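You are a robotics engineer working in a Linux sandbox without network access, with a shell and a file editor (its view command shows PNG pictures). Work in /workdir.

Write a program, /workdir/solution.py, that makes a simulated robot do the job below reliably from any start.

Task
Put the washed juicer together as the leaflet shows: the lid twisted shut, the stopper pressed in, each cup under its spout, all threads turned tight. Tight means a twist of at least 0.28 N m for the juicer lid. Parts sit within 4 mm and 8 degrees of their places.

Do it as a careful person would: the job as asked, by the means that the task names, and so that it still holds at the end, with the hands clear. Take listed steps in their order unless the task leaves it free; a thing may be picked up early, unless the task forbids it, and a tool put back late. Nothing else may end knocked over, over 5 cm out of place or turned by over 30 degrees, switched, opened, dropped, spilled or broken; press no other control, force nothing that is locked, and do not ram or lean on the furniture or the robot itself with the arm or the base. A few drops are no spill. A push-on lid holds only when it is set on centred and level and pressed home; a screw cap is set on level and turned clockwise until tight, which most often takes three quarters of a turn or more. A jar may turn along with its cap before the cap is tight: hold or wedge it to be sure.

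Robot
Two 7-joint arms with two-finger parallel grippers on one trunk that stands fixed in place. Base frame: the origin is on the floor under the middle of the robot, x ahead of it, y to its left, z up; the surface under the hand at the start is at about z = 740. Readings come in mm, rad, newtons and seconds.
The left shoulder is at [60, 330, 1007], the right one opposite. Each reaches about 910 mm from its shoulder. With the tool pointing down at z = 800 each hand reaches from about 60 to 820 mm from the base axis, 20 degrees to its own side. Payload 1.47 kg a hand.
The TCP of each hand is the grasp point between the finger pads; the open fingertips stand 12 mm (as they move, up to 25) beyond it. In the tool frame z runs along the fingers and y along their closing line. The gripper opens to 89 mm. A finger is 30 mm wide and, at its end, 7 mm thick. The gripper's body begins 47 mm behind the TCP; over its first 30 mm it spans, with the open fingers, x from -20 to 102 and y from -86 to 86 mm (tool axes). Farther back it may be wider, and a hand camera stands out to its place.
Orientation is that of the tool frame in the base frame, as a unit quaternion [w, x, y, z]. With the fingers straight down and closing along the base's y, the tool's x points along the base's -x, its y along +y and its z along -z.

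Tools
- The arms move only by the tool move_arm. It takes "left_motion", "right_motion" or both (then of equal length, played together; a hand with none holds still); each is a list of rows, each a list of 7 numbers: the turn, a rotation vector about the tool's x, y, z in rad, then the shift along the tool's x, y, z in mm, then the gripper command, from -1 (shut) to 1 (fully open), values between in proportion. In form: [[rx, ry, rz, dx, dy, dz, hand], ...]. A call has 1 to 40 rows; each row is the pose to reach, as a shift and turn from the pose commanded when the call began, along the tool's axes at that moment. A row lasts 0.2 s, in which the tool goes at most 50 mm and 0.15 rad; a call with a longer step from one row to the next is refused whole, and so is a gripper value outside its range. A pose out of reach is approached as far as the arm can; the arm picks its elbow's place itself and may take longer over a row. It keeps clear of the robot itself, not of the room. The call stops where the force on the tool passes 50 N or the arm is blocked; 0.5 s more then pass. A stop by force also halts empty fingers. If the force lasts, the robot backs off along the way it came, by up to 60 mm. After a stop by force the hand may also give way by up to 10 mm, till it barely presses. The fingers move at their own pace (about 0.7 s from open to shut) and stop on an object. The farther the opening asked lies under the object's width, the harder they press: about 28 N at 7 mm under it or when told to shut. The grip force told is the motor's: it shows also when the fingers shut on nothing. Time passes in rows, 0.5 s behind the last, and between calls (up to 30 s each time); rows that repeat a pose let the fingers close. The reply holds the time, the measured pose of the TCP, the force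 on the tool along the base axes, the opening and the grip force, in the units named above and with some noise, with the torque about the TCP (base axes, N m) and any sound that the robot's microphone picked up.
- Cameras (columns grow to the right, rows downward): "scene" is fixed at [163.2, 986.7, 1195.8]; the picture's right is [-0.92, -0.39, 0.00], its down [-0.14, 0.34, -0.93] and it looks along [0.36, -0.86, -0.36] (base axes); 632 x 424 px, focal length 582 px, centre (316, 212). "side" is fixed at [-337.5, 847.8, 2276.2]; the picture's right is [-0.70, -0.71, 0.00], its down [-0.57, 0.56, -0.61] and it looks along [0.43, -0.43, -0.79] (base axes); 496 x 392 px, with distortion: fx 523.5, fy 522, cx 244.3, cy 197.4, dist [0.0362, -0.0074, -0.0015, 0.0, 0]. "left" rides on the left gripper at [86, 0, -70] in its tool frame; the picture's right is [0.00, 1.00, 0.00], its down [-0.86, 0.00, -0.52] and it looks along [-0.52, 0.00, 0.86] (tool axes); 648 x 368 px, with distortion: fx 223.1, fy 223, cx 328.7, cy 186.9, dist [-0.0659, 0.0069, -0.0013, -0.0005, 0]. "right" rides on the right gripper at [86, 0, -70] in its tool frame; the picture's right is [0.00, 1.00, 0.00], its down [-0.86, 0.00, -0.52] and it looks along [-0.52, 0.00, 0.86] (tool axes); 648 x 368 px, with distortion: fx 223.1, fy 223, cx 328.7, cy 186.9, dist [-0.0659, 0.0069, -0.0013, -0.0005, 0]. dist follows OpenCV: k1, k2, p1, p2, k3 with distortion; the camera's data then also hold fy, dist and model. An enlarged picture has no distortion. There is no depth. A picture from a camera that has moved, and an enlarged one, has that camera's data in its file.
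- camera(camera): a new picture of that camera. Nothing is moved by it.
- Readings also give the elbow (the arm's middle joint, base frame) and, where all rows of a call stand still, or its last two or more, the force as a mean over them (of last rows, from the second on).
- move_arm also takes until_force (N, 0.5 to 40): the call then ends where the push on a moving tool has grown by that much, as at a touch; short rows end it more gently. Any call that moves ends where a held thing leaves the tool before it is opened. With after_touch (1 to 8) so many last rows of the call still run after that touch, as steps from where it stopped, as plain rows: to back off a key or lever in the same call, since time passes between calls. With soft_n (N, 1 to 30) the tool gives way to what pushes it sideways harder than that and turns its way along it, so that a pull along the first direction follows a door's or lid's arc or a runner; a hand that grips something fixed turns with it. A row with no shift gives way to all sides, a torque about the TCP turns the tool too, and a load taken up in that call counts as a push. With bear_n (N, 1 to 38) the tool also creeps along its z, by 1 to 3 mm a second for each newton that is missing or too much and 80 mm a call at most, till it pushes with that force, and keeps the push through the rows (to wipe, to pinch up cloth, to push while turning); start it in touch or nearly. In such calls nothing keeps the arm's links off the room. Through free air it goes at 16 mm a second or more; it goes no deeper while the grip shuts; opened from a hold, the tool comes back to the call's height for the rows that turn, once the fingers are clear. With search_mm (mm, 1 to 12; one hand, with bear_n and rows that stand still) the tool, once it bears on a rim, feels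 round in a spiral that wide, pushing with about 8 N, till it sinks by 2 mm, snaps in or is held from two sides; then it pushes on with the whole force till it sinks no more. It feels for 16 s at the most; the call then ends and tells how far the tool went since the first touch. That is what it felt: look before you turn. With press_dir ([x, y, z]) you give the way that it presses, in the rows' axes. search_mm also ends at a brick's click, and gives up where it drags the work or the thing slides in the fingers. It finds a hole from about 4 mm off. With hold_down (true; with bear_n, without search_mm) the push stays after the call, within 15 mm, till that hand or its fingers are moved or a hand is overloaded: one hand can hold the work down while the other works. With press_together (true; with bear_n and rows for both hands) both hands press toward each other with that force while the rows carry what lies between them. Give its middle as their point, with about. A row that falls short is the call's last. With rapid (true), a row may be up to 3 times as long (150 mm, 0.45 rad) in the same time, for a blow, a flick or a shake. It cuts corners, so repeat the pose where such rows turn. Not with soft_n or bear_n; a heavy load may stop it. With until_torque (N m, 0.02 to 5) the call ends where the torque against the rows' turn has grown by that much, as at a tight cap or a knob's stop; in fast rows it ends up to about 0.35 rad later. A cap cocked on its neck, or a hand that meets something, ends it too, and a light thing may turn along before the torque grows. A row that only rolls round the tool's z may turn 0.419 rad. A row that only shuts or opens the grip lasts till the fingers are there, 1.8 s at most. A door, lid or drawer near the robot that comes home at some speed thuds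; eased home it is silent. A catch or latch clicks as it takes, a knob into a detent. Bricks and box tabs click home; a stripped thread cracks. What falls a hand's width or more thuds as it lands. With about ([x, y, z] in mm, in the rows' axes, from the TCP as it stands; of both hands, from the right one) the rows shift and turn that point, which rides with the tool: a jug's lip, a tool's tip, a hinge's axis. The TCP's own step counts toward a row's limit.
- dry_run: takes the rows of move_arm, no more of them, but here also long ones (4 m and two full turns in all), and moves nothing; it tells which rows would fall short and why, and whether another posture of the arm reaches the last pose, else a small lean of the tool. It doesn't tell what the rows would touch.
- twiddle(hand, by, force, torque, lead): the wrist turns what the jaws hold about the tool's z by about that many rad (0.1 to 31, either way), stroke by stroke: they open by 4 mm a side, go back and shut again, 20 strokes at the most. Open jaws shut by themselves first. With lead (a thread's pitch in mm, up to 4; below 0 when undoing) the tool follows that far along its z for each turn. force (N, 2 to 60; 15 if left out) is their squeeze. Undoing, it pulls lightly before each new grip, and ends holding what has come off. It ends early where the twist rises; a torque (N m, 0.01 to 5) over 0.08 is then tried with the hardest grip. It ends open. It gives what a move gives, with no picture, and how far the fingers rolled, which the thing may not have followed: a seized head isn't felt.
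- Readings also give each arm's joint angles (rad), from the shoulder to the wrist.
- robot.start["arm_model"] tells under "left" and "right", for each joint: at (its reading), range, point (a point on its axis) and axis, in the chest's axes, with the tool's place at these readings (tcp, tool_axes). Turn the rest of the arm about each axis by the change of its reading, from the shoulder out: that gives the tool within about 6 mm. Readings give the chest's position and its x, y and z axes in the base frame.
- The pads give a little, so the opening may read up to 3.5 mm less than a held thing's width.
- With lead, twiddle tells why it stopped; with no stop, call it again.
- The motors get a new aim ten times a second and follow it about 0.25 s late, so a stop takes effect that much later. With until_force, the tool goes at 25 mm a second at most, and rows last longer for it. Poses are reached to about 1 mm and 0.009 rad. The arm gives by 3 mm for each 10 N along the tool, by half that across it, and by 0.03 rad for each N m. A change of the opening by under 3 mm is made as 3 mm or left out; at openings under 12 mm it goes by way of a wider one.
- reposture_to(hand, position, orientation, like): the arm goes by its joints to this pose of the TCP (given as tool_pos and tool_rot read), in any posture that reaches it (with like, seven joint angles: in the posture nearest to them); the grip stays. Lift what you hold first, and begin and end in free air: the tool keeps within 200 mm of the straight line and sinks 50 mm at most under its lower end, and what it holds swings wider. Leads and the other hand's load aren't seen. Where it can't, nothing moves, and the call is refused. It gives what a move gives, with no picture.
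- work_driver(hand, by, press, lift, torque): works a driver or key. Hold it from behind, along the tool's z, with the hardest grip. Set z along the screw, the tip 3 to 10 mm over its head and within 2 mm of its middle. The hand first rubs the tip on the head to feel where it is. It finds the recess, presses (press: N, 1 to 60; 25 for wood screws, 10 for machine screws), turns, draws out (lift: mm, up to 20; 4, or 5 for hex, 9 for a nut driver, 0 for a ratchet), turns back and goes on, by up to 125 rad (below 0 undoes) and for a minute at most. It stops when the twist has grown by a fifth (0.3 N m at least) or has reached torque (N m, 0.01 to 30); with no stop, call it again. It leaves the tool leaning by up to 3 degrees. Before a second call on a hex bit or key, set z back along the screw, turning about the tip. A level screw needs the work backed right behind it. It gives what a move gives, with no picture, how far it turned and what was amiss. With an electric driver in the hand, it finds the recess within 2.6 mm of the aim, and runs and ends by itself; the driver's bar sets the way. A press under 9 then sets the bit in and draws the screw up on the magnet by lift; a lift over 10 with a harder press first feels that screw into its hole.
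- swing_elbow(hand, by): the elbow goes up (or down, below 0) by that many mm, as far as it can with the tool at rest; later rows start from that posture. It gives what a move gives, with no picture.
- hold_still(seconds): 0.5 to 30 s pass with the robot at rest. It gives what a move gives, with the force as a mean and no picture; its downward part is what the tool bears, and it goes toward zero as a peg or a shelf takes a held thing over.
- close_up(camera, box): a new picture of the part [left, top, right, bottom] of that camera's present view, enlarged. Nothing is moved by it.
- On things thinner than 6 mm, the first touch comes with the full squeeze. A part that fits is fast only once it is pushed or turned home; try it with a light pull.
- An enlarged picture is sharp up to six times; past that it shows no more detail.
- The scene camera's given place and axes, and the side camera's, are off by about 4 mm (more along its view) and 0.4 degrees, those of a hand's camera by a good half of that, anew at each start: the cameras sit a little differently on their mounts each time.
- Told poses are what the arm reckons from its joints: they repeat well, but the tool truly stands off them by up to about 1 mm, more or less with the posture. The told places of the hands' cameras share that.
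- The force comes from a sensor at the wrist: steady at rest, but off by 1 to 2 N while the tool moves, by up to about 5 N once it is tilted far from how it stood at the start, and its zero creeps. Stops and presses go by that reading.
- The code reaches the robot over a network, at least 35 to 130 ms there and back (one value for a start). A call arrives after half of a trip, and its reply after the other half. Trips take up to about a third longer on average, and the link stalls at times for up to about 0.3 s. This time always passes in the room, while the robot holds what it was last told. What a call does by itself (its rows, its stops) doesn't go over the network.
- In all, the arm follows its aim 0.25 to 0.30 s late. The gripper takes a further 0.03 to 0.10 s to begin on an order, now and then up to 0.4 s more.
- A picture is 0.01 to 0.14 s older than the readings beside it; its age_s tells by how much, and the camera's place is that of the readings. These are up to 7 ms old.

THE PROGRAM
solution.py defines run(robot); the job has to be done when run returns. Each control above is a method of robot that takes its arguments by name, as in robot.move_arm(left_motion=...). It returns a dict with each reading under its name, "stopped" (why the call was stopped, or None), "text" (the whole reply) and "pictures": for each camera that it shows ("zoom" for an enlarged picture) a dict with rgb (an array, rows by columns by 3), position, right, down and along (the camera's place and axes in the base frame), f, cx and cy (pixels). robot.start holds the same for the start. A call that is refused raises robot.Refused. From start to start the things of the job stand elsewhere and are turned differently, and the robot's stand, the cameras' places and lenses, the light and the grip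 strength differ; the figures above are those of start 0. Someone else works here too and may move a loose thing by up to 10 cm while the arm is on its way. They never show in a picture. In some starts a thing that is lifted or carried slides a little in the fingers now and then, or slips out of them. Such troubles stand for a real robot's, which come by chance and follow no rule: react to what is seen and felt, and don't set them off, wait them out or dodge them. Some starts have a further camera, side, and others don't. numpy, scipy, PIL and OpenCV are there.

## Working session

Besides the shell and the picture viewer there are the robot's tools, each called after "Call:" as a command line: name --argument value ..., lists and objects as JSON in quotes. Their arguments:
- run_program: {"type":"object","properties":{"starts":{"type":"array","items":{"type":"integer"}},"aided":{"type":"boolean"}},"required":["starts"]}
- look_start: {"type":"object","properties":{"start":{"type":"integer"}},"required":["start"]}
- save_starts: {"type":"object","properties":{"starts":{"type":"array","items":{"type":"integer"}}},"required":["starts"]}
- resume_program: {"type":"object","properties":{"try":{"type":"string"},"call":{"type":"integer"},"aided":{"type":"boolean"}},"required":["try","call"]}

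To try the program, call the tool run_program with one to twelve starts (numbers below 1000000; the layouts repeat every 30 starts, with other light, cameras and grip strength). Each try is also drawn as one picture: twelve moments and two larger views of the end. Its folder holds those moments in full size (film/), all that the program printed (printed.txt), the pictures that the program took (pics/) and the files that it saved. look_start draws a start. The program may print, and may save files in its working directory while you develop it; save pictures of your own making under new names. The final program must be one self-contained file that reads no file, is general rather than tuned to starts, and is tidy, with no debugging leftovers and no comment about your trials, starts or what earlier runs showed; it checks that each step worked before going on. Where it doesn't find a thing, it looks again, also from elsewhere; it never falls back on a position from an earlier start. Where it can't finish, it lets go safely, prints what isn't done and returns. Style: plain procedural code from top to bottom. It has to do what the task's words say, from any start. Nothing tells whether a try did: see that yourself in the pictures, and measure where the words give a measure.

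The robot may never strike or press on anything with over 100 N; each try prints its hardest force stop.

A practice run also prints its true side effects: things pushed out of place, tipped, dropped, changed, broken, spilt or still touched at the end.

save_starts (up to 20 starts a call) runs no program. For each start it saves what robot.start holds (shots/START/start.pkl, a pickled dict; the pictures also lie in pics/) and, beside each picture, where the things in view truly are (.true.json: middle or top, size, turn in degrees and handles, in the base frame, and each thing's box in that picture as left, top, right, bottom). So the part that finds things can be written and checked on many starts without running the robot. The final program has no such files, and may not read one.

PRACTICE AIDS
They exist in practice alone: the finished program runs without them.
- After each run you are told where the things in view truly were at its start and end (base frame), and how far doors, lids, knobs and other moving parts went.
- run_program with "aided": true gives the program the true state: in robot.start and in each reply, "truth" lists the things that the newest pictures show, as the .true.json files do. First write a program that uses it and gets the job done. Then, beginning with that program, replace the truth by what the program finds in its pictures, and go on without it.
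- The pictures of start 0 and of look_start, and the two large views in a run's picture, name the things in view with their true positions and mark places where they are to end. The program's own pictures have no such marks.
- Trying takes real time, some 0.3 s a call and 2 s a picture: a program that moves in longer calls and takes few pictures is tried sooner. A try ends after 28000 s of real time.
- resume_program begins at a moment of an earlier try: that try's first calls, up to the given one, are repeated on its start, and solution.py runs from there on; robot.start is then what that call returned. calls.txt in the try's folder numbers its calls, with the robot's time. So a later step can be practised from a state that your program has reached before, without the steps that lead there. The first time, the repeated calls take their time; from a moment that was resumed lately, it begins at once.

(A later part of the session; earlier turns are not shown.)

```bash
cd /workdir && cat src/e_see.py
```

```text
# ---------------------------------------------------------------- seeing
# A model is a dict of part names and their poses in one frame.

def make_view(hand, picture, distance):
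    """A picture with all that is needed to hold models against it."""
    image = cv2.GaussianBlur(np.sqrt(picture["rgb"].astype(np.float32) + 6), (0, 0), max(1.0, 0.3 * picture["f"] / distance))
    red, green, blue = 2 * np.log(image).transpose(2, 0, 1)
    return dict(hand=hand, camera=tool(hand) @ world["mount"][hand], image=image, fields={},
                colours=np.dstack([red - green, blue - green, (red + green + blue) / 3]),
                noise=np.median(np.linalg.norm(image[2:] - image[:-2], axis=2)) + 0.03,
                focal=picture["f"], centre=np.array([picture["cx"], picture["cy"]]),
                grippers=[(tool(each), opening(each)) for each in HANDS])


def look(hand, points):
    """An enlarged picture of these points from the hand's camera."""
    local = carried(inverse(tool(hand) @ world["mount"][hand]), points)
    rays = local[:, :2] / np.maximum(local[:, 2:], 20)
    rays *= 1 - 0.06 * np.minimum((rays ** 2).sum(axis=1, keepdims=True), 2.2)
    lens = world["lens"][hand]
    pixels = rays * lens["f"] + (lens["cx"], lens["cy"])
    size = np.array(lens["rgb"].shape[1::-1])
    low = np.clip(pixels.min(axis=0) - 4, 0, size - 30)
    high = np.clip(pixels.max(axis=0) + 4, low + 30, size)
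    reply = call("close_up", camera=hand, box=[int(value) for value in (*low, *high)])
    return make_view(hand, reply["pictures"]["zoom"], local[:, 2].mean())


def worktop_colour(views):
    """The colour of the worktop, the warmest large surface; it stands in for a white balance."""
    colours = np.vstack([view["colours"][::4, ::4].reshape(-1, 3) for view in views])
    by_warmth = colours[np.argsort(colours[:, 0] - colours[:, 1])]
    return np.median(by_warmth[int(0.65 * len(colours)):int(0.88 * len(colours))], axis=0)


def project(view, points, poses=np.eye(4), tangents=None):
    """The pixels of a model's points at one or many poses; with tangents also the directions across them."""
    into = (inverse(view["camera"]) @ poses).astype(np.float32)
    axes = np.swapaxes(into[..., :3, :3], -1, -2)
    local = np.asarray(points, np.float32) @ axes + into[..., None, :3, 3]
    rays = local[..., :2] / np.maximum(local[..., 2:], 1)
    pixels = rays * np.float32(view["focal"]) + view["centre"].astype(np.float32)
    if tangents is None:
        return pixels
    along = tangents.astype(np.float32) @ axes
    along = unit(along[..., :2] - rays * along[..., 2:] + 1e-6)
    return pixels, along[..., ::-1] * np.float32((1, -1))


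def sample(image, pixels):
    """The image's values at these pixels; zero outside it."""
    flat = pixels.reshape(-1, 2).astype(np.float32)
    grid = np.resize(flat, (len(flat) // 1000 + 1, 1000, 2))
    values = cv2.remap(image, grid, None, cv2.INTER_LINEAR).reshape(-1, image.shape[2])
    return values[:len(flat)].reshape(*pixels.shape[:-1], image.shape[2])


def in_picture(view, pixels):
    return ((pixels > 5) & (pixels < np.array(view["image"].shape[1::-1]) - 6)).all(axis=-1)


def unhidden(view, points, things):
    """Which points the camera sees past the grippers and past these things, a model in the base frame."""
    eye = view["camera"][:3, 3]
    shown = in_picture(view, project(view, points))
    steps = np.minimum(np.arange(1.5, 260, 2.0), np.linalg.norm(eye - points[shown], axis=1, keepdims=True))
    rays = points[shown, None] + unit(eye - points[shown])[:, None] * steps[..., None]
    blocked = np.zeros(rays.shape[:2], bool)
    for pose, width in view["grippers"]:
        x, y, z = (carried(inverse(pose), rays) - (0, 0, fingertip(width))).transpose(2, 0, 1)
        blocked |= (abs(x) < 17) & (abs(y) > width / 2 - 1) & (abs(y) < width / 2 + 10 - z / 4) & (z < 1) & (z > -50)
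        blocked |= (abs(x) < 24) & (abs(y) < 60 + 0.36 * width) & (z < -47) & (z > -300)
    for name, pose in things.items():
        local = carried(inverse(pose), rays)
        for x, y, inner, outer, bottom, top in PARTS[name].get("opaque", PARTS[name]["body"]):
            level = (local[..., 2] > bottom) & (local[..., 2] < top - 0.3)
            away = np.hypot(local[level, 0] - x, local[level, 1] - y)
            blocked[level] |= (away >= inner) & (away < outer - 0.3)
    shown[shown] = ~blocked.any(axis=1)
    return shown


def flank_edges(eye, low_radius, bottom, high_radius, top):
    """The two lines along which an upright cylinder or cone stands out as seen from the eye."""
    radius = low_radius + (high_radius - low_radius) * (eye[2] - bottom) / (top - bottom)
    spread = np.degrees(np.arccos(np.clip(radius / np.hypot(*eye[:2]), -1, 1)))
    angles = bearing(eye) + np.array([spread, -spread]) if 45 < spread < 150 else []
    return [path([(*arc(low_radius, angle)[0], bottom), (*arc(high_radius, angle)[0], top)], 0, 3) for angle in angles]


def features(view, model, pose, others, ball=(0, 0, 0, np.inf)):
    """What shows of a model within a ball, in its own frame: edge points, and painted spots with their colours."""
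    things = {**others, **{name: pose @ place for name, place in model.items()}}
    edges, paints = [], []
    for name, place in model.items():
        eye = carried(inverse(pose @ place), view["camera"][:3, 3])
        looks = looks_of(name, name in world["fallen"])
        flanks = [edge for each in looks.get("flanks", []) for edge in flank_edges(eye, *each)]
        own = np.vstack([edges_of(name, name in world["fallen"]), *flanks])
        own = own[np.sum(own[:, 6:] * (eye - own[:, :3]), axis=1) >= 0]
        own = own[carried(pose @ place, own[:, :3])[:, 2] > world["table"] + looks.get("cradle", -np.inf)]
        edges.append(np.c_[carried(place, own[:, :3]), own[:, 3:6] @ place[:3, :3].T])
        paints += [(*point, *COLOURS[colour]) for colour, points in looks["paint"] for point in carried(place, points)]
    near = [rows[np.linalg.norm(rows[:, :3] - ball[:3], axis=1) < ball[3]] for rows in (np.vstack(edges), np.array(paints))]
    return [rows[unhidden(view, carried(pose, rows[:, :3]), things)] for rows in near]


def edge_field(view, blur):
    """The direction of the picture's edges at twice its angle, as vectors that are short where there is none."""
    blur = max(0.6, round(blur * 2) / 2)
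    if blur not in view["fields"]:
        dy, dx = np.gradient(view["image"], axis=(0, 1))
        xx, yy, xy = (cv2.GaussianBlur((a * b).sum(axis=2), (0, 0), blur) for a, b in ((dx, dx), (dy, dy), (dx, dy)))
        field = np.dstack([xx - yy, 2 * xy]) / (xx + yy + 2 * view["noise"] ** 2 + (xx + yy).mean() * 0.3)[..., None]
        view["fields"][blur] = field.astype(np.float32)
    return view["fields"][blur]


def likeness(view, edges, paints, poses, grain):
    """How well the edges and the colours of a view agree with a model at each pose: two values from 0 to 1."""
    shape, colour = np.zeros(len(poses)), np.full(len(poses), 0.7)
    if len(edges):
        distance = np.linalg.norm(carried(poses[len(poses) // 2], edges[:, :3].mean(axis=0)) - view["camera"][:3, 3])
        pixels, across = project(view, edges[:, :3], poses, edges[:, 3:6])
        found = sample(edge_field(view, 0.5 * grain * view["focal"] / distance), pixels)
        x, y = across[..., 0], across[..., 1]
        shape = (found[..., 0] * (x * x - y * y) + found[..., 1] * 2 * x * y).mean(axis=1)
    if len(paints) > 2:
        off = sample(view["colours"], project(view, paints[:, :3], poses)) - world["worktop"][view["hand"]] - paints[:, 3:6]
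        colour = np.exp(-0.5 * ((off / paints[:, 6:]) ** 2).sum(axis=2)).mean(axis=1)
    return shape, colour


def match_edges(view, edges, pose, reach):
    """For each edge point, the nearest strong edge of the picture within reach across it."""
    pixels, across = project(view, edges[:, :3], pose, edges[:, 3:6])
    scale = view["focal"] / carried(inverse(view["camera"]) @ pose, edges[:, :3])[:, 2]
    widths = np.maximum(reach * scale, 1.6)[:, None]
    steps = np.arange(-np.ceil(widths.max()) - 1.5, np.ceil(widths.max()) + 1.6, 0.5)
    line = pixels[:, None] + across[:, None] * steps[:, None]
    profile = sum(sample(view["image"], line + across[:, None, ::-1] * (aside, -aside)) for aside in (-2, 0, 2)) / 3
    slope = np.linalg.norm(profile[:, 4:] - profile[:, :-4], axis=2) / view["noise"]
    before, here, after, steps = slope[:, :-2], slope[:, 1:-1], slope[:, 2:], steps[3:-3]
    peaks = (here > before) & (here >= after) & (here > 1.8) & (np.abs(steps) <= widths)
    best = (peaks * np.sqrt(here) * np.exp(-(steps / widths) ** 2)).argmax(axis=1)
    before, here, after, found = (values[np.arange(len(edges)), best] for values in (before, here, after, peaks))
    offset = steps[best] + 0.25 * (before - after) / np.minimum(before - 2 * here + after, -1e-6) * found
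    weight = found * np.minimum(1, np.sqrt(here / 8)) / scale
    return pixels + across * offset[:, None], across * weight[:, None]


def refine(views, shown, pose, spread, change, reaches, mount_spread=np.zeros(6)):
    """Draw a model's edges onto those of the pictures; with a spread for it the camera's mount gives way too.

    The pose may be off by about spread along and about its own axes. Returns its change and the mount's.
    """
    spreads = np.r_[spread, mount_spread]
    values = np.r_[change, np.zeros(6)] / np.maximum(spreads, 1e-9)

    def seen_with(trial):
        return [dict(view, camera=nudged(view["camera"], (trial * spreads)[6:])) for view in views]

    def misses(trial, matches):
        moved = nudged(pose, (trial * spreads)[:6])
        return np.concatenate([np.sum((project(view, edges[:, :3], moved) - aim) * across, axis=1)
                               for view, edges, (aim, across) in zip(seen_with(trial), shown, matches)])

    for reach in reaches:
        matches = [match_edges(view, edges, nudged(pose, (values * spreads)[:6]), reach)
                   for view, edges in zip(seen_with(values), shown)]
        miss = misses(values, matches)
        slopes = np.array([(misses(values + 0.02 * axis, matches) - miss) / 0.02 if size else 0 * miss
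                           for axis, size in zip(np.eye(12), spreads)])
        step = np.zeros(12)
        for _ in range(4):
            weighted = slopes / (1 + ((miss + step @ slopes) / (0.3 * reach)) ** 2)
            step = -np.linalg.solve(weighted @ slopes.T + np.eye(12), weighted @ miss + values)
        values = values + step
    return (values * spreads)[:6], (values * spreads)[6:]


def fit(views, model, pose, spread, others, tries=3000, ball=(0, 0, 0, np.inf)):
    """The pose within about the spread at which a model suits the views best, and how well it does."""
    spread = np.array(spread, float)
    shown = [features(view, model, pose, others, ball) for view in views]
    changes, width = np.zeros((1, 6)), 1.0
    for grain, kept in ((max(1.5, spread[:3].max() / 4), 40), (1.5, 10), (0.8, 1)):
        parents = np.resize(changes, (tries, 6))
        changes = np.vstack([changes, parents + RANDOM.normal(size=(tries, 6)) * spread * width])
        poses = nudged(pose, changes)
        scores = np.mean([np.dot((1, 0.3), likeness(view, edges[::len(edges) // 150 + 1], paints, poses, grain))
                          for view, (edges, paints) in zip(views, shown)], axis=0)
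        scores -= 0.004 * ((changes / np.maximum(spread, 1e-9)) ** 2).sum(axis=1)
        changes, width, tries = changes[np.argsort(-scores)[:kept]], width / 3.5, tries * 2 // 3
    shown = [features(view, model, nudged(pose, changes[0]), others, ball) for view in views]
    if min(len(edges) for edges, _ in shown) < 12:
        return pose, 0.0
    change, _ = refine(views, [edges for edges, _ in shown], pose, spread, changes[0], (1.5, 1.2, 0.9, 0.9))
    pose = nudged(pose, change)
    marks = [likeness(view, edges, paints, pose[None], 0.8) for view, (edges, paints) in zip(views, shown)]
    return pose, min(shape[0] * (0.35 + 0.65 * np.sqrt(colour[0])) for shape, colour in marks)


def fit_standing(views, name, pose, reach, tries=3000):
    """Fit an upright part that may be off by about the reach, and may face the wrong way if its sides look alike."""
    spread = (reach, reach, 1.0, 0, 0, (1 + reach / 2) * ("symmetry" in PARTS[name]))
    found = [fit(views, alone(name), pose @ upright(yaw=yaw), spread, scene(without=[name]), tries)
             for yaw in PARTS[name].get("alike", [0])]
    return max(found, key=lambda each: each[1])


def resting(name, tilt, roll):
    """A part's pose at this tilt and roll with its middle at the origin, and how high that lies over the floor."""
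    pose = frame(axes=rotation([0, tilt, 0])) @ upright(-UP * height_of(name) / 2, roll)
    return pose, -lowest(name, pose)


def fit_fallen(views, name, place, reach, tries):
    """Fit a part near a place, trying each way that it may lie or lean there."""
    part, found = PARTS[name], []
    ways = [(0, 0, heading) for heading in range(0, part.get("symmetry", 30), 30)]
    ways += [(*rest, heading) for rest in part.get("fallen", {}).get("rests", []) for heading in range(0, 360, 30)]
    for tilt, roll, heading in ways:
        pose, height = resting(name, tilt, roll)
        spread = (reach, reach, 3, *((3, 5, 10) if tilt else (6, 6, 10 * ("symmetry" in part))))
        start = upright((*place[:2], world["table"] + TRAY_FLOOR + height + 1), heading)
        middle, mark = fit(views, {name: pose}, start, spread, scene(without=[name]), tries)
        found.append((middle @ pose, mark))
    return max(found, key=lambda each: each[1])


def alone(name):
    return {name: np.eye(4)}


def stack():
    """The motor with all that is fitted on it and is not hidden by the lid."""
    hidden = UNDER_LID if "lid" in world["fitted"] else ()
    return {"motor": np.eye(4), **{name: place for name, place in world["fitted"].items() if name not in hidden}}


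def scene(without=()):
    return {name: pose_of(name) for name in world["poses"] if name not in without}


def worktop_places(z, spacing):
    return np.stack(np.meshgrid(np.arange(200, 900, spacing), np.arange(-700, 700, spacing), z), -1).reshape(-1, 3)


def hunt(views, name):
    """Search whole views for a part that stands somewhere on the worktop; its likeliest poses with their marks."""
    part = PARTS[name]
    rounds = np.vstack([ring(*each) for each in part.get("rings", []) if each[2] <= 0] or [np.zeros((0, 9))])
    paints = np.array([(*point, *COLOURS[colour]) for colour, points in part["paint"] for point in points])
    places = worktop_places(floor_under(name), 3.0)
    peaks = []
    for view in views:
        within = places[in_picture(view, project(view, places + UP * height_of(name)))]
        poses = nudged(np.eye(4), np.c_[within, 0 * within])
        scores = np.dot((1, 0.4), likeness(view, rounds[::len(rounds) // 50 + 1], paints, poses, 3.0))
        for _ in range(5 if len(within) else 0):
            best = scores.argmax()
            peaks.append((scores[best], poses[best], view))
            scores[np.linalg.norm(within - within[best], axis=1) < 14] = -1
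    found = []
    for _, pose, view in sorted(peaks, key=lambda peak: -peak[0])[:7]:
        if "symmetry" in part:
            changes = RANDOM.normal(size=(3000, 6)) * (2, 2, 0, 0, 0, 0)
            changes[:, 5] = (np.arange(3000) / 3000 - 0.5) * part["symmetry"]
            edges, poses = edges_of(name), nudged(pose, changes)
            pose = poses[np.dot((1, 0.3), likeness(view, edges[::len(edges) // 150 + 1], paints, poses, 2.0)).argmax()]
        found.append(fit_standing([view], name, pose, 2, 200))
    return sorted(found, key=lambda each: -each[1])


def hunt_fallen(views, name):
    """Search whole views for a part that may have toppled, where its colour shows; its likeliest poses with their marks."""
    colour = np.array(COLOURS[looks_of(name, True)["paint"][0][0]])
    places = worktop_places(world["table"] + min(girth(name), height_of(name)), 4.0)
    things = columns()
    away = np.hypot(places[:, :1] - things[:, 0], places[:, 1:2] - things[:, 1])
    places = places[((away > things[:, 3]) | (away < things[:, 2])).all(axis=1)]
    peaks = []
    for view in views:
        within = places[in_picture(view, project(view, places))]
        patches = project(view, within[:, None] + spots(girth(name) / 2, 0))
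        off = sample(view["colours"], patches) - world["worktop"][view["hand"]] - colour[:3]
        scores = np.exp(-0.5 * ((off / colour[3:]) ** 2).sum(axis=2)).mean(axis=1)
        scores *= np.exp(-np.linalg.norm(within - world["last seen"][name], axis=1) / 200)
        for _ in range(8 if len(within) else 0):
            best = scores.argmax()
            peaks.append((scores[best], within[best], view))
            scores[np.linalg.norm(within - within[best], axis=1) < 0.4 * height_of(name) + 8] = 0
    peaks.sort(key=lambda peak: -peak[0])
    found = [fit_fallen([view], name, place, 2 + height_of(name) / 8, 300) for _, place, view in peaks[:12]]
    return sorted(found, key=lambda each: -each[1])
```

```bash
cd /workdir && cat src/f_find.py src/g_job.py
```

```text
# ---------------------------------------------------------------- finding things

def around(model, pose, margin):
    """Points that enclose a model with a margin."""
    hull = np.vstack([carried(pose @ place, hull_of(name)) for name, place in model.items()])
    return np.vstack([hull + shift for shift in (*np.eye(3) * margin, *np.eye(3) * -margin)])


def survey(aside):
    """Pictures of the whole worktop, two from each hand."""
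    views = []
    for hand in HANDS:
        y = SIDE[hand] * (270 + aside)
        for x in (350, 510):
            travel(hand, frame((x, y, 1130), pointing(0, 30)))
            views.append(look(hand, [(*corner, world["table"] + 20) for corner in oblong(190, 340, x + 80, y)]))
        world["worktop"].setdefault(hand, worktop_colour(views[-2:]))
        rest(hand)
    return views


def find_missing(needed):
    """Look all over the worktop for the things whose place is not known; the needed ones have to be found."""
    for aside in (0, -90, 60):
        missing = [name for name in PARTS if name not in world["poses"]]
        if not missing:
            return
        views = survey(aside)
        found = [(mark, name, pose) for name in missing for pose, mark in hunt(views, name)]
        for mark, name, pose in sorted(found, key=lambda each: -each[0]):
            taken = any(np.linalg.norm((pose - place)[:2, 3]) < 0.75 * (girth(name) + girth(other))
                        for other, place in scene().items())
            if mark > GOOD_MARK + 0.05 and name not in world["poses"] and not taken:
                world["poses"][name] = at_height(pose, floor_under(name))
    for name in needed:
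        if name not in world["poses"]:
            raise Setback(f"the {name} was not found")


def lose(name):
    del world["poses"][name]
    raise Setback(f"the {name} is not where it was")


def calibrate(hand):
    """Work out how the camera sits on the hand, and the worktop's height, from views all round the motor."""
    views, model = [], alone("motor")
    target = world["poses"]["motor"][:3, 3] + UP * 110
    for turn, tilt, distance in ((-75, 10, 200), (-35, 30, 260), (0, 5, 190), (35, 30, 260), (75, 10, 200)):
        travel(hand, view_pose(hand, target, pointing(azimuth(hand, target) + turn, tilt), distance))
        views.append(look(hand, around(model, world["poses"]["motor"], 8)))
    rest(hand)
    others = scene(without=model)
    pose, mark = fit_standing(views[2:3], "motor", world["poses"]["motor"], 5)
    shown = [features(view, model, pose, others)[0] for view in views]
    change, mount = refine(views, shown, pose, (3, 3, 4, 0, 0, 2), np.zeros(6), (6, 5, 4, 3, 2, 1.2, 0.8, 0.8),
                           (3, 3, 4, 0.4, 0.4, 0.4))
    pose = nudged(pose, change)
    marks = [likeness(dict(view, camera=nudged(view["camera"], mount)), edges, [], pose[None], 0.8)[0][0]
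             for view, edges in zip(views, shown)]
    if min(mark, *marks) < GOOD_MARK:
        lose("motor")
    world["mount"][hand] = nudged(world["mount"][hand], mount)
    world["heights"][hand] = pose[2, 3]
    world["table"] = np.mean([TABLE, *world["heights"].values()])
    world["poses"]["motor"] = pose
    for name, place in world["poses"].items():
        world["poses"][name] = at_height(place, floor_under(name))


def sight(hand, name):
    """Look at a loose part from above, to see that it still stands where it did."""
    pose = world["poses"][name]
    target = carried(pose, UP * height_of(name) * 0.8)
    travel(hand, view_pose(hand, target, pointing(azimuth(hand, target), 30), 150 + radius_of(name)))
    view = look(hand, around(alone(name), pose, 22))
    world["poses"][name], mark = fit_standing([view], name, pose, 7)
    if mark < GOOD_MARK:
        lose(name)
    return view


def seat_ball(name):
    """The part of the stack that a part goes into: a ball in the motor's frame."""
    x, y, _ = PARTS[name]["seat"]
    return x, y, PARTS[name]["entry"] - 12, girth(name) + 38


def in_hand(hand):
    """The part that a hand holds, as a model in the base frame."""
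    name = world["holding"][hand]
    return {name: tool(hand) @ world["load"]} if name else {}


def find_stack(hand, name):
    """See where the motor stands now, above all around this part's seat; returns the close view, if it is there."""
    model, others = stack(), {**scene(without=stack()), **in_hand(hand)}
    for reach, tries, wanted in ((3, 1000, FAIR_MARK + 0.04), (45, 30000, GOOD_MARK)):
        view = look(hand, around(model, world["poses"]["motor"], 20 + 2 * reach))
        pose, mark = fit([view], model, world["poses"]["motor"], (reach, reach, 0, 0, 0, 0.5 + reach / 6), others, tries)
        if mark > wanted:
            break
    else:
        return None
    world["poses"]["motor"] = pose
    x, y, z, radius = seat_ball(name)
    seat = pose @ frame((x, y, z))
    view = look(hand, np.vstack([around(alone(name), seat_of(name), 12), carried(seat, spots(radius - 15, 0))]))
    model = {each: frame((-x, -y, -z)) @ place for each, place in model.items()}
    seat, mark = fit([view], model, seat, (1, 1, 0, 0, 0, 0.3), others, 500, (0, 0, 0, radius))
    if mark > GOOD_MARK:
        world["poses"]["motor"] = seat @ frame((-x, -y, -z))
    return view


def check_load(hand):
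    """See how the part lies in the fingers, along which it may have slid."""
    name = world["holding"][hand]
    model, others = {name: world["load"]}, scene(without=[name])
    slides = np.arange(0, min(grip_depth(name), 35), 4.0)
    starts = [tool(hand) @ frame(slide_way(hand) * slide) for slide in slides]
    view = look(hand, np.vstack([around(model, starts[0], 10), around(model, starts[-1], 5)]))
    turn = 0.3 if PARTS[name]["grip"]["width"] > 6 else 1.5
    found = []
    for slide, start in zip(slides, starts):
        spread = (1.5 + slide * lean_of(start) / 120, 0.7, 1.7 if slide else 0.7, turn, 1.5, turn)
        pose, mark = fit([view], model, start, spread, others, 1500)
        found.append((mark - 0.05 * (slide > 0), pose))
    if max(mark for mark, _ in found) < GOOD_MARK + 0.08:
        pose, mark = fit([view], model, starts[1], (7, 1.5, 4, 2 * turn, 6, 2 * turn), others, 15000)
        found.append((mark - 0.05, pose))
    mark, pose = max(found, key=lambda each: each[0])
    if mark < FAIR_MARK:
        raise Setback("it was not recognised in the fingers")
    world["load"] = inverse(tool(hand)) @ pose @ world["load"]


def peek_pose(hand, name, above):
    """A pose near the one above the seat from which the camera sees the seat past the held part."""
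    things, ball, points = columns(without=[name]), seat_ball(name), hand_points(hand)
    options = []
    for away, angle, rise in itertools.product(np.array((0.6, 1.2, 1.9)) * girth(name) + 12, range(0, 360, 45), (10, 40)):
        pose = shifted(above, (*arc(away, angle)[0], rise))
        if strain(hand, pose) < np.inf and room(carried(pose, points), things * (1, 1, 0, 1, 1)) > 12:
            view = dict(camera=pose @ world["mount"][hand], focal=225, centre=np.array([300, 180]),
                        image=np.empty((360, 600, 0)), grippers=[(pose, opening(hand))])
            edges, _ = features(view, stack(), world["poses"]["motor"], {name: pose @ world["load"]}, ball)
            options.append((np.log(len(edges) + 1) - (away + rise) / 500 - strain(hand, pose) / 20, pose))
    return max(options, key=lambda option: option[0], default=(0, above))[1]


# ---------------------------------------------------------------- the job

def way_out(name, pose, grasp):
    """The shift that takes the open fingers clear of a part that they stand around."""
    if "funnel" in PARTS[name]["grip"]:
        return (pose @ grasp)[:3, 2] * -34
    low = carried(pose @ grasp, gripper_points(opening=PARTS[name]["grip"]["width"]))[:, 2].min()
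    return UP * (pose[2, 3] + height_of(name) + 14 - low)


def take(name):
    """Pick a loose part up; returns the plan of the grip."""
    plan = plan_grip(name)
    if plan is None:
        raise Setback("there is no room to grip it")
    hand = plan["hand"]
    rest(OTHER[hand])
    first = sight(hand, name)
    plan = plan_grip(name, [hand]) or plan
    grasp, width = plan["grasp"], plan["width"]
    set_grip(hand, width + PARTS[name]["grip"]["gap"])
    pose = world["poses"][name]
    travel(hand, shifted(pose @ grasp, way_out(name, pose, grasp)))
    second = look(hand, around(alone(name), pose, 12))
    spread = (2, 2, 1.0, 0, 0, 2 * ("symmetry" in PARTS[name]))
    pose, mark = fit([first, second], alone(name), pose, spread, scene(without=[name]), 1000)
    if mark < GOOD_MARK - 0.05:
        lose(name)
    world["poses"][name] = pose
    out = way_out(name, pose, grasp)
    move(hand, shifted(pose @ grasp, out), exact=True)
    if feel_way(hand, -out, 4, 6):
        move(hand, shifted(pose @ grasp, out))
        raise Setback("the fingers met something on their way down")
    held = set_grip(hand, max(0, width - 8))
    if not max(width - 7, 1.5) < held < width + 4.5:
        let_go(hand, name, out)
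        raise Setback("the fingers did not close on it")
    world["holding"][hand], world["load"] = name, inverse(tool(hand)) @ pose
    move(hand, shifted(tool(hand), UP * (passing_height(name, pose[:3, 3]) - pose[2, 3])), step=20)
    return plan


def let_go(hand, name, out):
    world["holding"][hand] = None
    set_grip(hand, opening(hand) + PARTS[name]["grip"]["gap"] - 2)
    feel_way(hand, out, 5, 10)


def hold_bowl(name, working):
    """Press the bowl down with the free hand's fingertips, across from the spout that this part goes into."""
    hand, point = OTHER[working], rim_point(name)
    away = unit(point - seat_of(name)[:3, 3] * (1, 1, 0) - UP * point[2])
    points, options = gripper_points(0), []
    for heading, tilt in itertools.product(range(-90, 91, 10), range(0, 46, 5)):
        axes = pointing(heading, tilt)
        pose = frame(point - axes @ (-15 * min(1, tilt / 5), 0, fingertip(0)), axes)
        intrusion = max(0, ((point - carried(pose, points)) @ away).max() - 50)
        options.append((strain(hand, pose) + tilt / 15 + intrusion / 8, pose))
    pose = min(options, key=lambda option: option[0])[1]
    set_grip(hand, 0)
    travel(hand, shifted(pose, UP * 30))
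    move(hand, shifted(pose, UP * 7), exact=True)
    world["pressing"][hand] = point
    touched = feel_way(hand, UP * -12, 1, 3)
    if not touched or abs(tool(hand)[2, 3] - pose[2, 3]) > 4:
        raise Setback("the free hand did not find the bowl's rim")
    bear(hand, [tool(hand)] * 5, 16, hold_down=True)


def release_bowl():
    """Lift the hand that holds the bowl down, if one does; its aim lies well below where it stands."""
    for hand in list(world["pressing"]):
        del world["pressing"][hand]
        play(hand, [shifted(tool(hand), UP * rise) for rise in (20, 40, 60)])
        rest(hand)


def foot(hand):
    return (tool(hand) @ world["load"])[2, 3]


def turned(hand, angles):
    """The tool's poses when it turns the held part about its own upright axis."""
    axis = frame((tool(hand) @ world["load"])[:3, 3])
    return [axis @ upright(yaw=angle) @ inverse(axis) @ tool(hand) for angle in angles]


def over_seat(name, turn, z=None):
    """The tool's pose that holds the part upright over its seat, with its foot at z or clear of the stack."""
    seat = seat_of(name) @ upright(yaw=turn)
    return at_height(seat, z or passing_height(name, seat[:3, 3])) @ inverse(world["load"])


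def insert(hand, name, turn):
    """Set the held part on its seat, by sight and then by feel; tells whether it went all the way down."""
    part = PARTS[name]
    travel(hand, peek_pose(hand, name, over_seat(name, turn)))
    check_load(hand)
    if find_stack(hand, name) is None:
        raise Setback("the juicer was not recognised")
    travel(hand, over_seat(name, turn))
    entry, home = world["table"] + part["entry"], seat_of(name)[2, 3] + part.get("thread", 0)
    if foot(hand) > entry + 20 and feel_way(hand, UP * (entry + 12 - foot(hand)), 5, 6):
        return False
    check_load(hand)
    move(hand, over_seat(name, turn, entry + 5), step=5, exact=True)
    free, world["snapped"] = load_on(hand)[0], False
    feel_way(hand, UP * (home - 5 - foot(hand)), 1.5, 3)
    if foot(hand) > home + 4.5 and part["push"] > 3:
        bear(hand, [tool(hand)] * 2, part["push"], search_mm=4)
    for sweep in (1, -1, -1) if "twist" in part else ():
        if foot(hand) > home + 2.5:
            bear(hand, turned(hand, np.linspace(0, sweep * part["twist"], 22)), 4, until_torque=0.1)
    if part["push"] > 10 and not world["snapped"]:
        bear(hand, [tool(hand)] * 8, part["push"])
    if part.get("snaps") and not world["snapped"] and foot(hand) < home + 4.5:
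        bear(hand, [tool(hand)] * 8, part["push"] + 8)
    unload(hand, free)
    return foot(hand) < home + 4.5


def twist_on(hand, slack):
    """The torque in N m about the held part's upright axis, beyond that of the slack reading."""
    force, torque = np.subtract(load_on(hand), slack)
    lever = (tool(hand) - tool(hand) @ world["load"])[:3, 3] / 1000
    return (torque + np.cross(lever, force))[2]


def reachable_turn(hand, angles):
    return list(itertools.takewhile(lambda pose: strain(hand, pose) < 12, turned(hand, angles)))


def stroke(hand, sense, free):
    """The poses of the next stroke that turns the held part; takes a new grip first if the wrist is at its end."""
    angles = sense * np.arange(1, 41) * 1.3
    if len(reachable_turn(hand, angles)) < 15:
        name, width = world["holding"][hand], opening(hand)
        world["holding"][hand] = None
        set_grip(hand, width + 12)
        follow(hand, reachable_turn(hand, -sense * np.arange(1, 17) * 7.5))
        set_grip(hand, width - 8)
        world["holding"][hand] = name
        unload(hand, free)
    return reachable_turn(hand, angles) or [tool(hand)]


def tighten(hand, slack):
    """Turn on in small steps from where the thread has begun to bind; tells whether the twist got tight."""
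    for _ in range(30):
        twist = twist_on(hand, slack)
        if twist >= TIGHT:
            return True
        play(hand, turned(hand, [-np.clip(8.0 * (TIGHT - twist), 0.5, 1.0)]))
    return False


def screw_down(hand, name):
    """Turn the lid clockwise until it is tight, and tell whether that worked; if not, undo it again."""
    slack, total = load_on(hand), 0.0
    for _ in range(14):
        poses, before = stroke(hand, -1, slack[0]), yaw_of(tool(hand))
        tight = bear(hand, poses, PARTS[name]["push"], until_torque=0.3)["stopped"] and tighten(hand, slack)
        total += wrap(before - yaw_of(tool(hand)))
        unload(hand, slack[0])
        if tight and (total > 110 or foot(hand) < seat_of(name)[2, 3] + 2.5):
            return True
        if tight:
            break
    for _ in range(int(min(total, 200) / 40) + 1):
        follow(hand, stroke(hand, 1, slack[0]))
        unload(hand, slack[0])
    return False


def check_seat(hand, name, turn):
    """Look at a part on its seat, from several sides if need be; returns its pose if seen, and whether it sits right."""
    spread = (1.2, 1.2, 3, 1.5, 1.5, 2 * ("symmetry" in PARTS[name]))
    middle, seen = UP * height_of(name) / 2, None
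    for aside, tilt in ((0, 10), (-50, 20), (50, 20)):
        world["poses"][name] = seat = seat_of(name) @ upright(yaw=turn)
        target = carried(seat, UP * height_of(name) * 0.9)
        travel(hand, view_pose(hand, target, pointing(azimuth(hand, target) + aside, tilt), 130 + radius_of(name)))
        view = find_stack(hand, name)
        if view is None:
            continue
        seat = seat_of(name) @ upright(yaw=turn)
        pose, mark = fit([view], alone(name), seat, spread, scene(without=[name]))
        if mark < GOOD_MARK:
            continue
        seen = pose
        if np.linalg.norm(carried(pose, middle) - carried(seat, middle)) < 3.5 and lean_of(pose) < 5:
            return upright((*carried(pose, middle)[:2], seat[2, 3]), yaw_of(pose)), True
    return seen, False


def fit_part(name):
    plan = take(name)
    hand = plan["hand"]
    if PARTS[name].get("held_down"):
        outward = unit((seat_of(name) - pose_of("bowl"))[:3, 3] * (1, 1, 0))
        travel(hand, shifted(over_seat(name, plan["turn"]), outward * 50 + UP * 15))
        hold_bowl(name, hand)
    for _ in range(3):
        if insert(hand, name, plan["turn"]) and ("thread" not in PARTS[name] or screw_down(hand, name)):
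            break
        move(hand, shifted(tool(hand), UP * (passing_height(name, seat_of(name)[:3, 3]) - foot(hand))), step=5)
    else:
        raise Setback("it would not go in")
    pose = tool(hand) @ world["load"]
    world["poses"][name] = pose
    let_go(hand, name, way_out(name, pose, inverse(world["load"])))
    release_bowl()
    turn = yaw_of(pose) - yaw_of(seat_of(name))
    pose, seated = check_seat(hand, name, turn)
    if not seated and ("thread" in PARTS[name] or world["snapped"]):
        pose, seated = seat_of(name) @ upright(yaw=turn), True
    if pose is None:
        lose(name)
    world["poses"][name] = pose
    if not seated:
        raise Setback("it does not sit right")
    world["fitted"][name] = inverse(world["poses"]["motor"]) @ pose


def put_back(hand):
    """Set the part that is still in the fingers down where it was taken from."""
    name = world["holding"][hand]
    pose = world["poses"][name]
    travel(hand, at_height(pose, passing_height(name, pose[:3, 3])) @ inverse(world["load"]))
    feel_way(hand, UP * (pose[2, 3] - 8 - foot(hand)), 2, 3)
    world["poses"][name] = pose = tool(hand) @ world["load"]
    let_go(hand, name, way_out(name, pose, inverse(world["load"])))


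def clear_hands():
    """Bring both hands back to rest, empty and open."""
    for hand in HANDS:
        if world["holding"][hand]:
            put_back(hand)
    release_bowl()
    for hand in HANDS:
        rest(hand)
        set_grip(hand, FULL_OPENING)


def do_part(name):
    """Fit one part, starting afresh after each setback; tells whether it is done."""
    for attempt in range(6):
        try:
            if attempt or not world["poses"]:
                clear_hands()
            find_missing(["motor", name])
            for hand in HANDS:
                if hand not in world["heights"]:
                    calibrate(hand)
            fit_part(name)
            return True
        except Setback as setback:
            print(f"{name}: {setback}")
    return False


def run(robot):
    world.clear()
    world.update(robot=robot, reading=robot.start, lens=robot.start["pictures"], arms=robot.start["arm_model"],
                 table=TABLE, heights={}, worktop={},
                 mount=dict.fromkeys(HANDS, frame(CAMERA_PLACE, CAMERA_AXES)), poses={}, fitted={}, load=None, pressing={}, snapped=False,
                 asked=dict.fromkeys(HANDS, FULL_OPENING), holding=dict.fromkeys(HANDS))
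    for name in ORDER:
        if not do_part(name):
            break
    for _ in range(2):
        try:
            clear_hands()
            break
        except Setback as setback:
            print(f"clearing the hands: {setback}")
    missing = [name for name in ORDER if name not in world["fitted"]]
    print("Not done: " + ", ".join(missing) if missing else "The juicer is put together.")
```

```bash
cd /workdir && cat stub.py dev.py ed.py ev.sh pt.sh dropdata.py fall.py t11.py; ls runs | tail -30
```

```text
import sys; sys.path.insert(0,'/workdir')
import core, dev
def run(robot): dev.run(core, robot)
"""Development hooks: log views, fits and touches against the truth."""
import pickle, numpy as np, time, os, sys, traceback
np.set_printoptions(precision=1,suppress=True,linewidth=200)
import truthlib
from scipy.spatial.transform import Rotation as Rot
def six(T): return np.r_[T[:3,3],Rot.from_matrix(T[:3,:3]).as_rotvec(degrees=True)]
def hook(C):
    W=C.world; S=dict(log=[],n=0,truth={},out=open('dev.txt','w'),fits=[],snap={},seen={},inhand={},elbow=dict(left=(0,0),right=(0,0)),tilt={})
    def say(*a): print(f"[{S['n']}]",*a,file=S['out'],flush=True)
    S['say']=say
    def caller(d=2): return sys._getframe(d).f_code.co_name
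    def chain(): 
        f=sys._getframe(2); o=[]
        while f and len(o)<3:
            if f.f_code.co_name not in('play','call','<genexpr>','wrapped','fit','look','<lambda>'): o.append(f.f_code.co_name)
            f=f.f_back
        return '<'.join(o)
    call0=C.call
    def call(control,**k):
        try: r=call0(control,**k)
        except C.Refusal as e: say('REFUSED',chain(),str(e)[:200]); raise
        S['n']+=1
        if control=='reposture_to':
            h=k['hand']; d=np.abs(np.array(r[h+'_joint angles'])-k['like']).max(); txt=[l[:200] for l in r['text'].split('\n') if any(w in l for w in('stopped','heard','reach','left the','leant','short','block'))]
            if d>0.1 or txt: say('POSTURE',chain(),h,'off %.2f'%d,txt)
        if 'truth' in r:
            new=truthlib.poses(r['truth']); cur=S.get('cur')
            for h in C.HANDS:
                n=W['holding'][h]
                if not n: S['inhand'].pop(h,None); continue
                S['taken']=True
                for t in r['truth']:
                    if truthlib.NAMES.get(t['name'])==n:
                        now=np.r_[C.carried(C.inverse(C.tool(h)),np.array(t['centre'])),t['tilt']]; was=S['inhand'].setdefault(h,now)
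                        if np.linalg.norm((now-was)[:3])>3: say('SLID',n,'tool frame',now-was,'base',C.tool(h)[:3,:3]@(now-was)[:3],'z',t['centre'][2],chain()); S['inhand'][h]=now
            for t in r['truth']:
                n=truthlib.NAMES.get(t['name'])
                if n and n in S['truth'] and not(n==cur and S.get('taken')):
                    d=(new[n]-S['truth'][n])[:3,3]
                    if np.linalg.norm(d)>4: say('MOVED',n,d,'to',new[n][:3,3],'tilt',t['tilt'],'last seen at call',S['seen'].get(n),'during',cur,chain())
                if n: S['seen'][n]=S['n']
                if n and t['tilt']>12 and S['tilt'].get(n)!=t['tilt']: S['tilt'][n]=t['tilt']; say('TILTED',t)
            S['truth'].update(new); S['raw']=r['truth']
        if control=='close_up': S['pic']=r['pictures']['zoom']
        if control=='move_arm':
            h='left' if 'left_motion' in k else 'right'
            txt=[l for l in r['text'].split('\n') if any(w in l for w in('stopped','heard','reach','went','sank','left the','leant','felt','slid','drag','short','block'))]
            if len(k)>1 or txt:
                n=W['holding'][h]; ft=(C.tool(h)@W['load'])[2,3] if n else C.tool(h)[2,3]
                say(chain(),h,{a:b for a,b in k.items() if 'motion' not in a and a!='press_dir'},'foot' if n else 'tcp','%.1f'%ft,'F',np.array(r[h+'_force']),'Tz %.2f'%r[h+'_ft_torque'][2],'op %.1f'%r[h+'_opening'],' / '.join(t.replace('the force on the tool changed by as much as was asked','touch').replace("; the commanded pose now lies on the row's line, as far along as the hand has come",'')[:260] for t in txt))
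        if control=='hold_still':
            for h in C.HANDS:
                if W['holding'][h]: say(chain(),h,'foot %.1f'%(C.tool(h)@W['load'])[2,3],'F',np.array(r[h+'_mean force']),'Tz %.2f'%r[h+'_ft_torque'][2])
        for h in C.HANDS:
            if h+'_elbow' in r: S['elbow'][h]=max(S['elbow'][h],(r[h+'_elbow'][1]*C.SIDE[h] if S['n']>4 else 0,S['n']))
        return r
    C.call=call
    look0=C.look
    def look(hand,pts):
        v=look0(hand,pts); p=S['pic']; v['id']=len(S['log'])
        S['log'].append(dict(tag=caller(),dist=C.carried(C.inverse(v['camera']),pts)[:,2].mean(),n=S['n'],hand=hand,pic={k:p[k] for k in('rgb','position','right','down','along','f','cx','cy')},tool={h:C.tool(h) for h in C.HANDS},opening={h:C.opening(h) for h in C.HANDS},mount=W['mount'][hand],truth=dict(S['truth']),raw=S.get('raw'),holding=dict(W['holding'])))
        return v
    C.look=look
    fit0=C.fit
    def fit(views,model,pose,spread,others,*a):
        F,m=fit0(views,model,pose,spread,others,*a); who=caller()
        if who=='fit_standing': who=caller(3)
        if who!='hunt':
            n=list(model)[0]; T=S['log'][views[-1]['id']]['truth'].get(n); P=F@model[n]; mid=C.carried(P,C.UP*C.height_of(n)/2)
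            e='' if T is None else 'err %s yaw %.1f lean %.1f'%(np.r_[mid[:2],P[2,3]]-T[:3,3],C.wrap(C.yaw_of(P)-C.yaw_of(T)),C.lean_of(P))
            say(f'#{len(S["fits"])}',who,n,'mark %.2f'%m,'chg',six(C.inverse(pose)@F),e)
            S['fits'].append(dict(who=who,ids=[v['id'] for v in views],model=dict(model),pose=pose,spread=spread,others=dict(others),a=a,F=F,mark=m))
        return F,m
    C.fit=fit
    fp=C.fit_part
    def fit_part(name):
        say('=====',name,'t=%.0f'%W['reading']['time']); S['cur']=name; S['taken']=False
        S['snap'][S['n']]={k:(dict(v) if isinstance(v,dict) else v) for k,v in W.items() if k not in('robot','reading')}
        try: return fp(name)
        except C.Setback as e: say('SETBACK',name,e); raise
    C.fit_part=fit_part
    pg=C.plan_grip
    def plan_grip(*a,**k):
        p=pg(*a,**k)
        if p: G=W['poses'][a[0]]@p['grasp']; say('plan',p['hand'],'heading %.0f tilt %.0f turn %.0f cost %.1f'%(C.yaw_of(G),C.lean_of(G),p['turn'],p['cost']))
        return p
    C.plan_grip=plan_grip
    def save():
        pickle.dump(dict(log=S['log'],fits=S['fits'],snap=S['snap'],worktop=W['worktop'],table=W['table']),open('log.pkl','wb'))
    return S,save
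def run(C,robot):
    S,save=hook(C)
    try: C.run(robot)
    except Exception: traceback.print_exc(file=sys.stdout)
    finally: S['say']('end',list(C.world['fitted']),'table',C.world['table'],'elbow',S['elbow']); save()
def sub(f,*pairs):
    p='/workdir/src/'+[x for x in __import__('os').listdir('/workdir/src') if x.startswith(f)][0]; s=open(p).read()
    for a,b in zip(pairs[::2],pairs[1::2]):
        assert s.count(a)>=1,('missing',a)
        s=s.replace(a,b)
    open(p,'w').write(s)
def fn(f,name,new):
    """replace a top-level function"""
    import re
    p='/workdir/src/'+[x for x in __import__('os').listdir('/workdir/src') if x.startswith(f)][0]; s=open(p).read()
    a=s.index('def '+name+'('); m=re.search(r'\n\n\n(?=\S)|\n*\Z',s[a:]); s=s[:a]+new.strip('\n')+s[a+m.start():]
    if not new.strip(): s=s.replace('\n\n\n\n\n\n','\n\n\n')
    open(p,'w').write(s)
for d in /workdir/runs/$1_start*; do echo "== $(basename $d)"; grep -h "SLID\|REFUSED\|POSTURE\|MOVED\|TILTED\|SETBACK\|left the\|leant\|blocked\|out of reach\|thud\|crack\|^\[[0-9]*\] end" $d/dev.txt | sed -e "s/\['black cup.*\] table/table/" -e 's/; the commanded pose.*//' | cut -c1-${2:-220}; done
# usage: pt.sh run part [maxlines]
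awk -v p="===== $2" 'index($0,p){on=1;print;next} /=====/{on=0} on' /workdir/runs/$1/dev.txt | grep -v "load_on<unload\|let_go\|feel_way<take\|MOVED\| sight " | sed -e 's/; the commanded pose now.*//' -e 's/<fit_part//' -e 's/ hand)//' -e "s/'//g" -e 's/  */ /g' -e 's/the [a-z]* tool went since the first touch/went/' | awk '/check_load/{c++; if(c%2==0) next} {print}' | cut -c1-170 | head -${3:-40}
"""dev: lift each part, let it fall, keep pictures"""
import core as C, dev, numpy as np, pickle, traceback, sys, truthlib
def run(robot):
    S,save=dev.hook(C); W=C.world
    rng=np.random.default_rng(int(robot.start['pictures']['left']['rgb'].sum()))
    falls=[]
    def do_part(name):
        try:
            C.clear_hands()
            if not W['poses']: C.find_missing(['motor'])
            for h in C.HANDS:
                if h not in W['heights']: C.calibrate(h)
            S['cur']=name
            plan=C.take(name); h=plan['hand']; T=C.tool(h); src=W['poses'][name]
            tilt=rng.choice([0,6,12,20]); a=rng.uniform(0,360)
            G=C.shifted(T,C.UP*(rng.uniform(830,900)-C.foot(h))); G[:3,:3]=C.rotation(np.r_[C.arc(tilt,a)[0],0])@G[:3,:3]
            C.move(h,C.within_reach(h,G)); ft=C.foot(h); W['holding'][h]=None
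            C.set_grip(h,C.opening(h)+10); C.call('hold_still',seconds=2.0)
            del W['poses'][name]
            tgt=src[:3,3]+C.UP*25; ids=[]
            for aside,tl in((0,30),(40,10)):
                C.travel(h,C.view_pose(h,tgt,C.pointing(C.azimuth(h,tgt)+aside,tl),270))
                ids.append(C.look(h,[(*c,tgt[2]) for c in C.oblong(130,130,*tgt[:2])])['id'])
            t=[t for t in S['raw'] if truthlib.NAMES.get(t['name'])==name]
            print(name,'release tilt',tilt,'foot %.0f'%ft,'->',[(np.array(x['centre'])-[*src[:2,3],744],'tilt',x['tilt']) for x in t])
            falls.append(dict(name=name,ids=ids,src=src,truth=t))
        except C.Setback as e: print(name,e)
        return True
    C.do_part=do_part
    C.ORDER[:]=['pusher','hopper','lid','auger','strainer','cage','gate','stopper','seal','bowl','white cup','black cup']
    try:
        C.run(robot); ids=[v['id'] for v in C.survey(0)]
        pickle.dump(dict(falls=falls,survey=ids,poses=W['poses']),open('falls.pkl','wb'))
    except Exception: traceback.print_exc(file=sys.stdout)
    finally: S['say']('end',S['elbow']); save()
from vt import *
RUNS=('024_start16','024_start0','024_start12')
def cases(runs=RUNS):
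    for r in runs:
        D=runlog(r); F=pickle.load(open(f'runs/{r}/falls.pkl','rb'))
        for f in F['falls']:
            if f['truth'] and f['truth'][0]['centre'][2]>700: yield r,D,F,f,f['truth'][0]
def crop(v,c,rad,size=216,im=None):
    u=C.project(v,np.array([c],float))[0]; d=np.linalg.norm(v['camera'][:3,3]-c); s=rad*v['focal']/d
    M=np.array([[size/2/s,0,size/2-u[0]*size/2/s],[0,size/2/s,size/2-u[1]*size/2/s]])
    if im is None: im=np.clip(255*(v['rgb']/255.)**0.7,0,255).astype(np.uint8)
    return cv2.warpAffine(im,M,(size,size),flags=cv2.INTER_CUBIC)
if __name__=='__main__':
    ims=[]
    for r,D,F,f,t in cases():
        if t['tilt']>10:
            for i in f['ids'][:2]:
                im=crop(lview(D,i),t['centre'],max(t['size'])*0.7); cv2.putText(im,f"{f['name']} {t['tilt']}",(3,14),0,0.5,(255,255,0),1); ims.append(im)
    print(len(ims)); tools.grid(ims,6,'m.png')
from fall import *
import sys, truthlib
W=C.world; ims=[]
for r,D,F,f,t in cases():
    n=f['name']
    if len(sys.argv)>1 and n.split()[0] not in sys.argv[1:]: continue
    if t['tilt']<2 and len(sys.argv)<2: continue
    vs=[lview(D,i) for i in f['ids']]; W.update(poses={},fitted={},pressing={},fallen={n})
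    t0=time.time(); P,m=C.fit_fallen(vs,n,np.array(t['centre'])+(3,-3,0),5,1500); t1=time.time()-t0
    print(r[4:],n,'true tilt',t['tilt'],'fit %.0f mark %.2f'%(np.degrees(np.arccos(P[2,2])),m),'err',C.middle_of(n,P)-t['centre'],'low %.1f'%C.lowest(n,P),'%.1fs'%t1)
    ims.append(crop(vs[1],t['centre'],max(t['size'])*0.7,im=overlay(vs[1],C.alone(n),P)))
tools.grid(ims,6,'m.png')
019_start3
019_start4
019_start5
019_start6
019_start7
019_start8
019_start9
020_start10
020_start11
020_start12
020_start13
020_start14
020_start15
020_start16
020_start17
020_start18
020_start19
020_start20
020_start21
021_start52
021_start53
022_start52
023_start52
024_start0
024_start12
024_start16
024_start22
025_start22
026_start22
026_start28
```

View /workdir/start0/pics/000_scene.png

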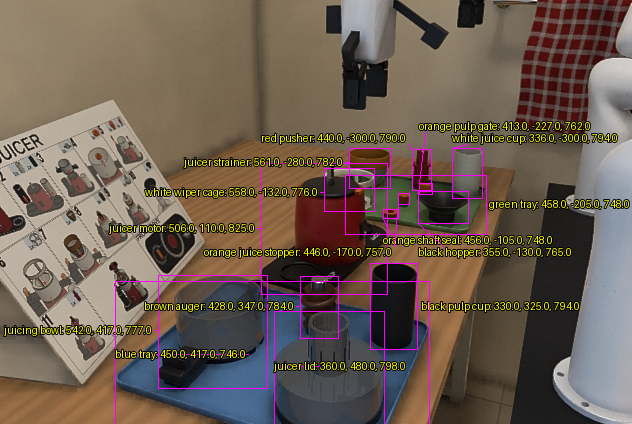

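```bash
cd /workdir && cat src_v1/*.py > solution.py && python -c "import solution" && wc -l solution.py
```

```text
1332 solution.py
```

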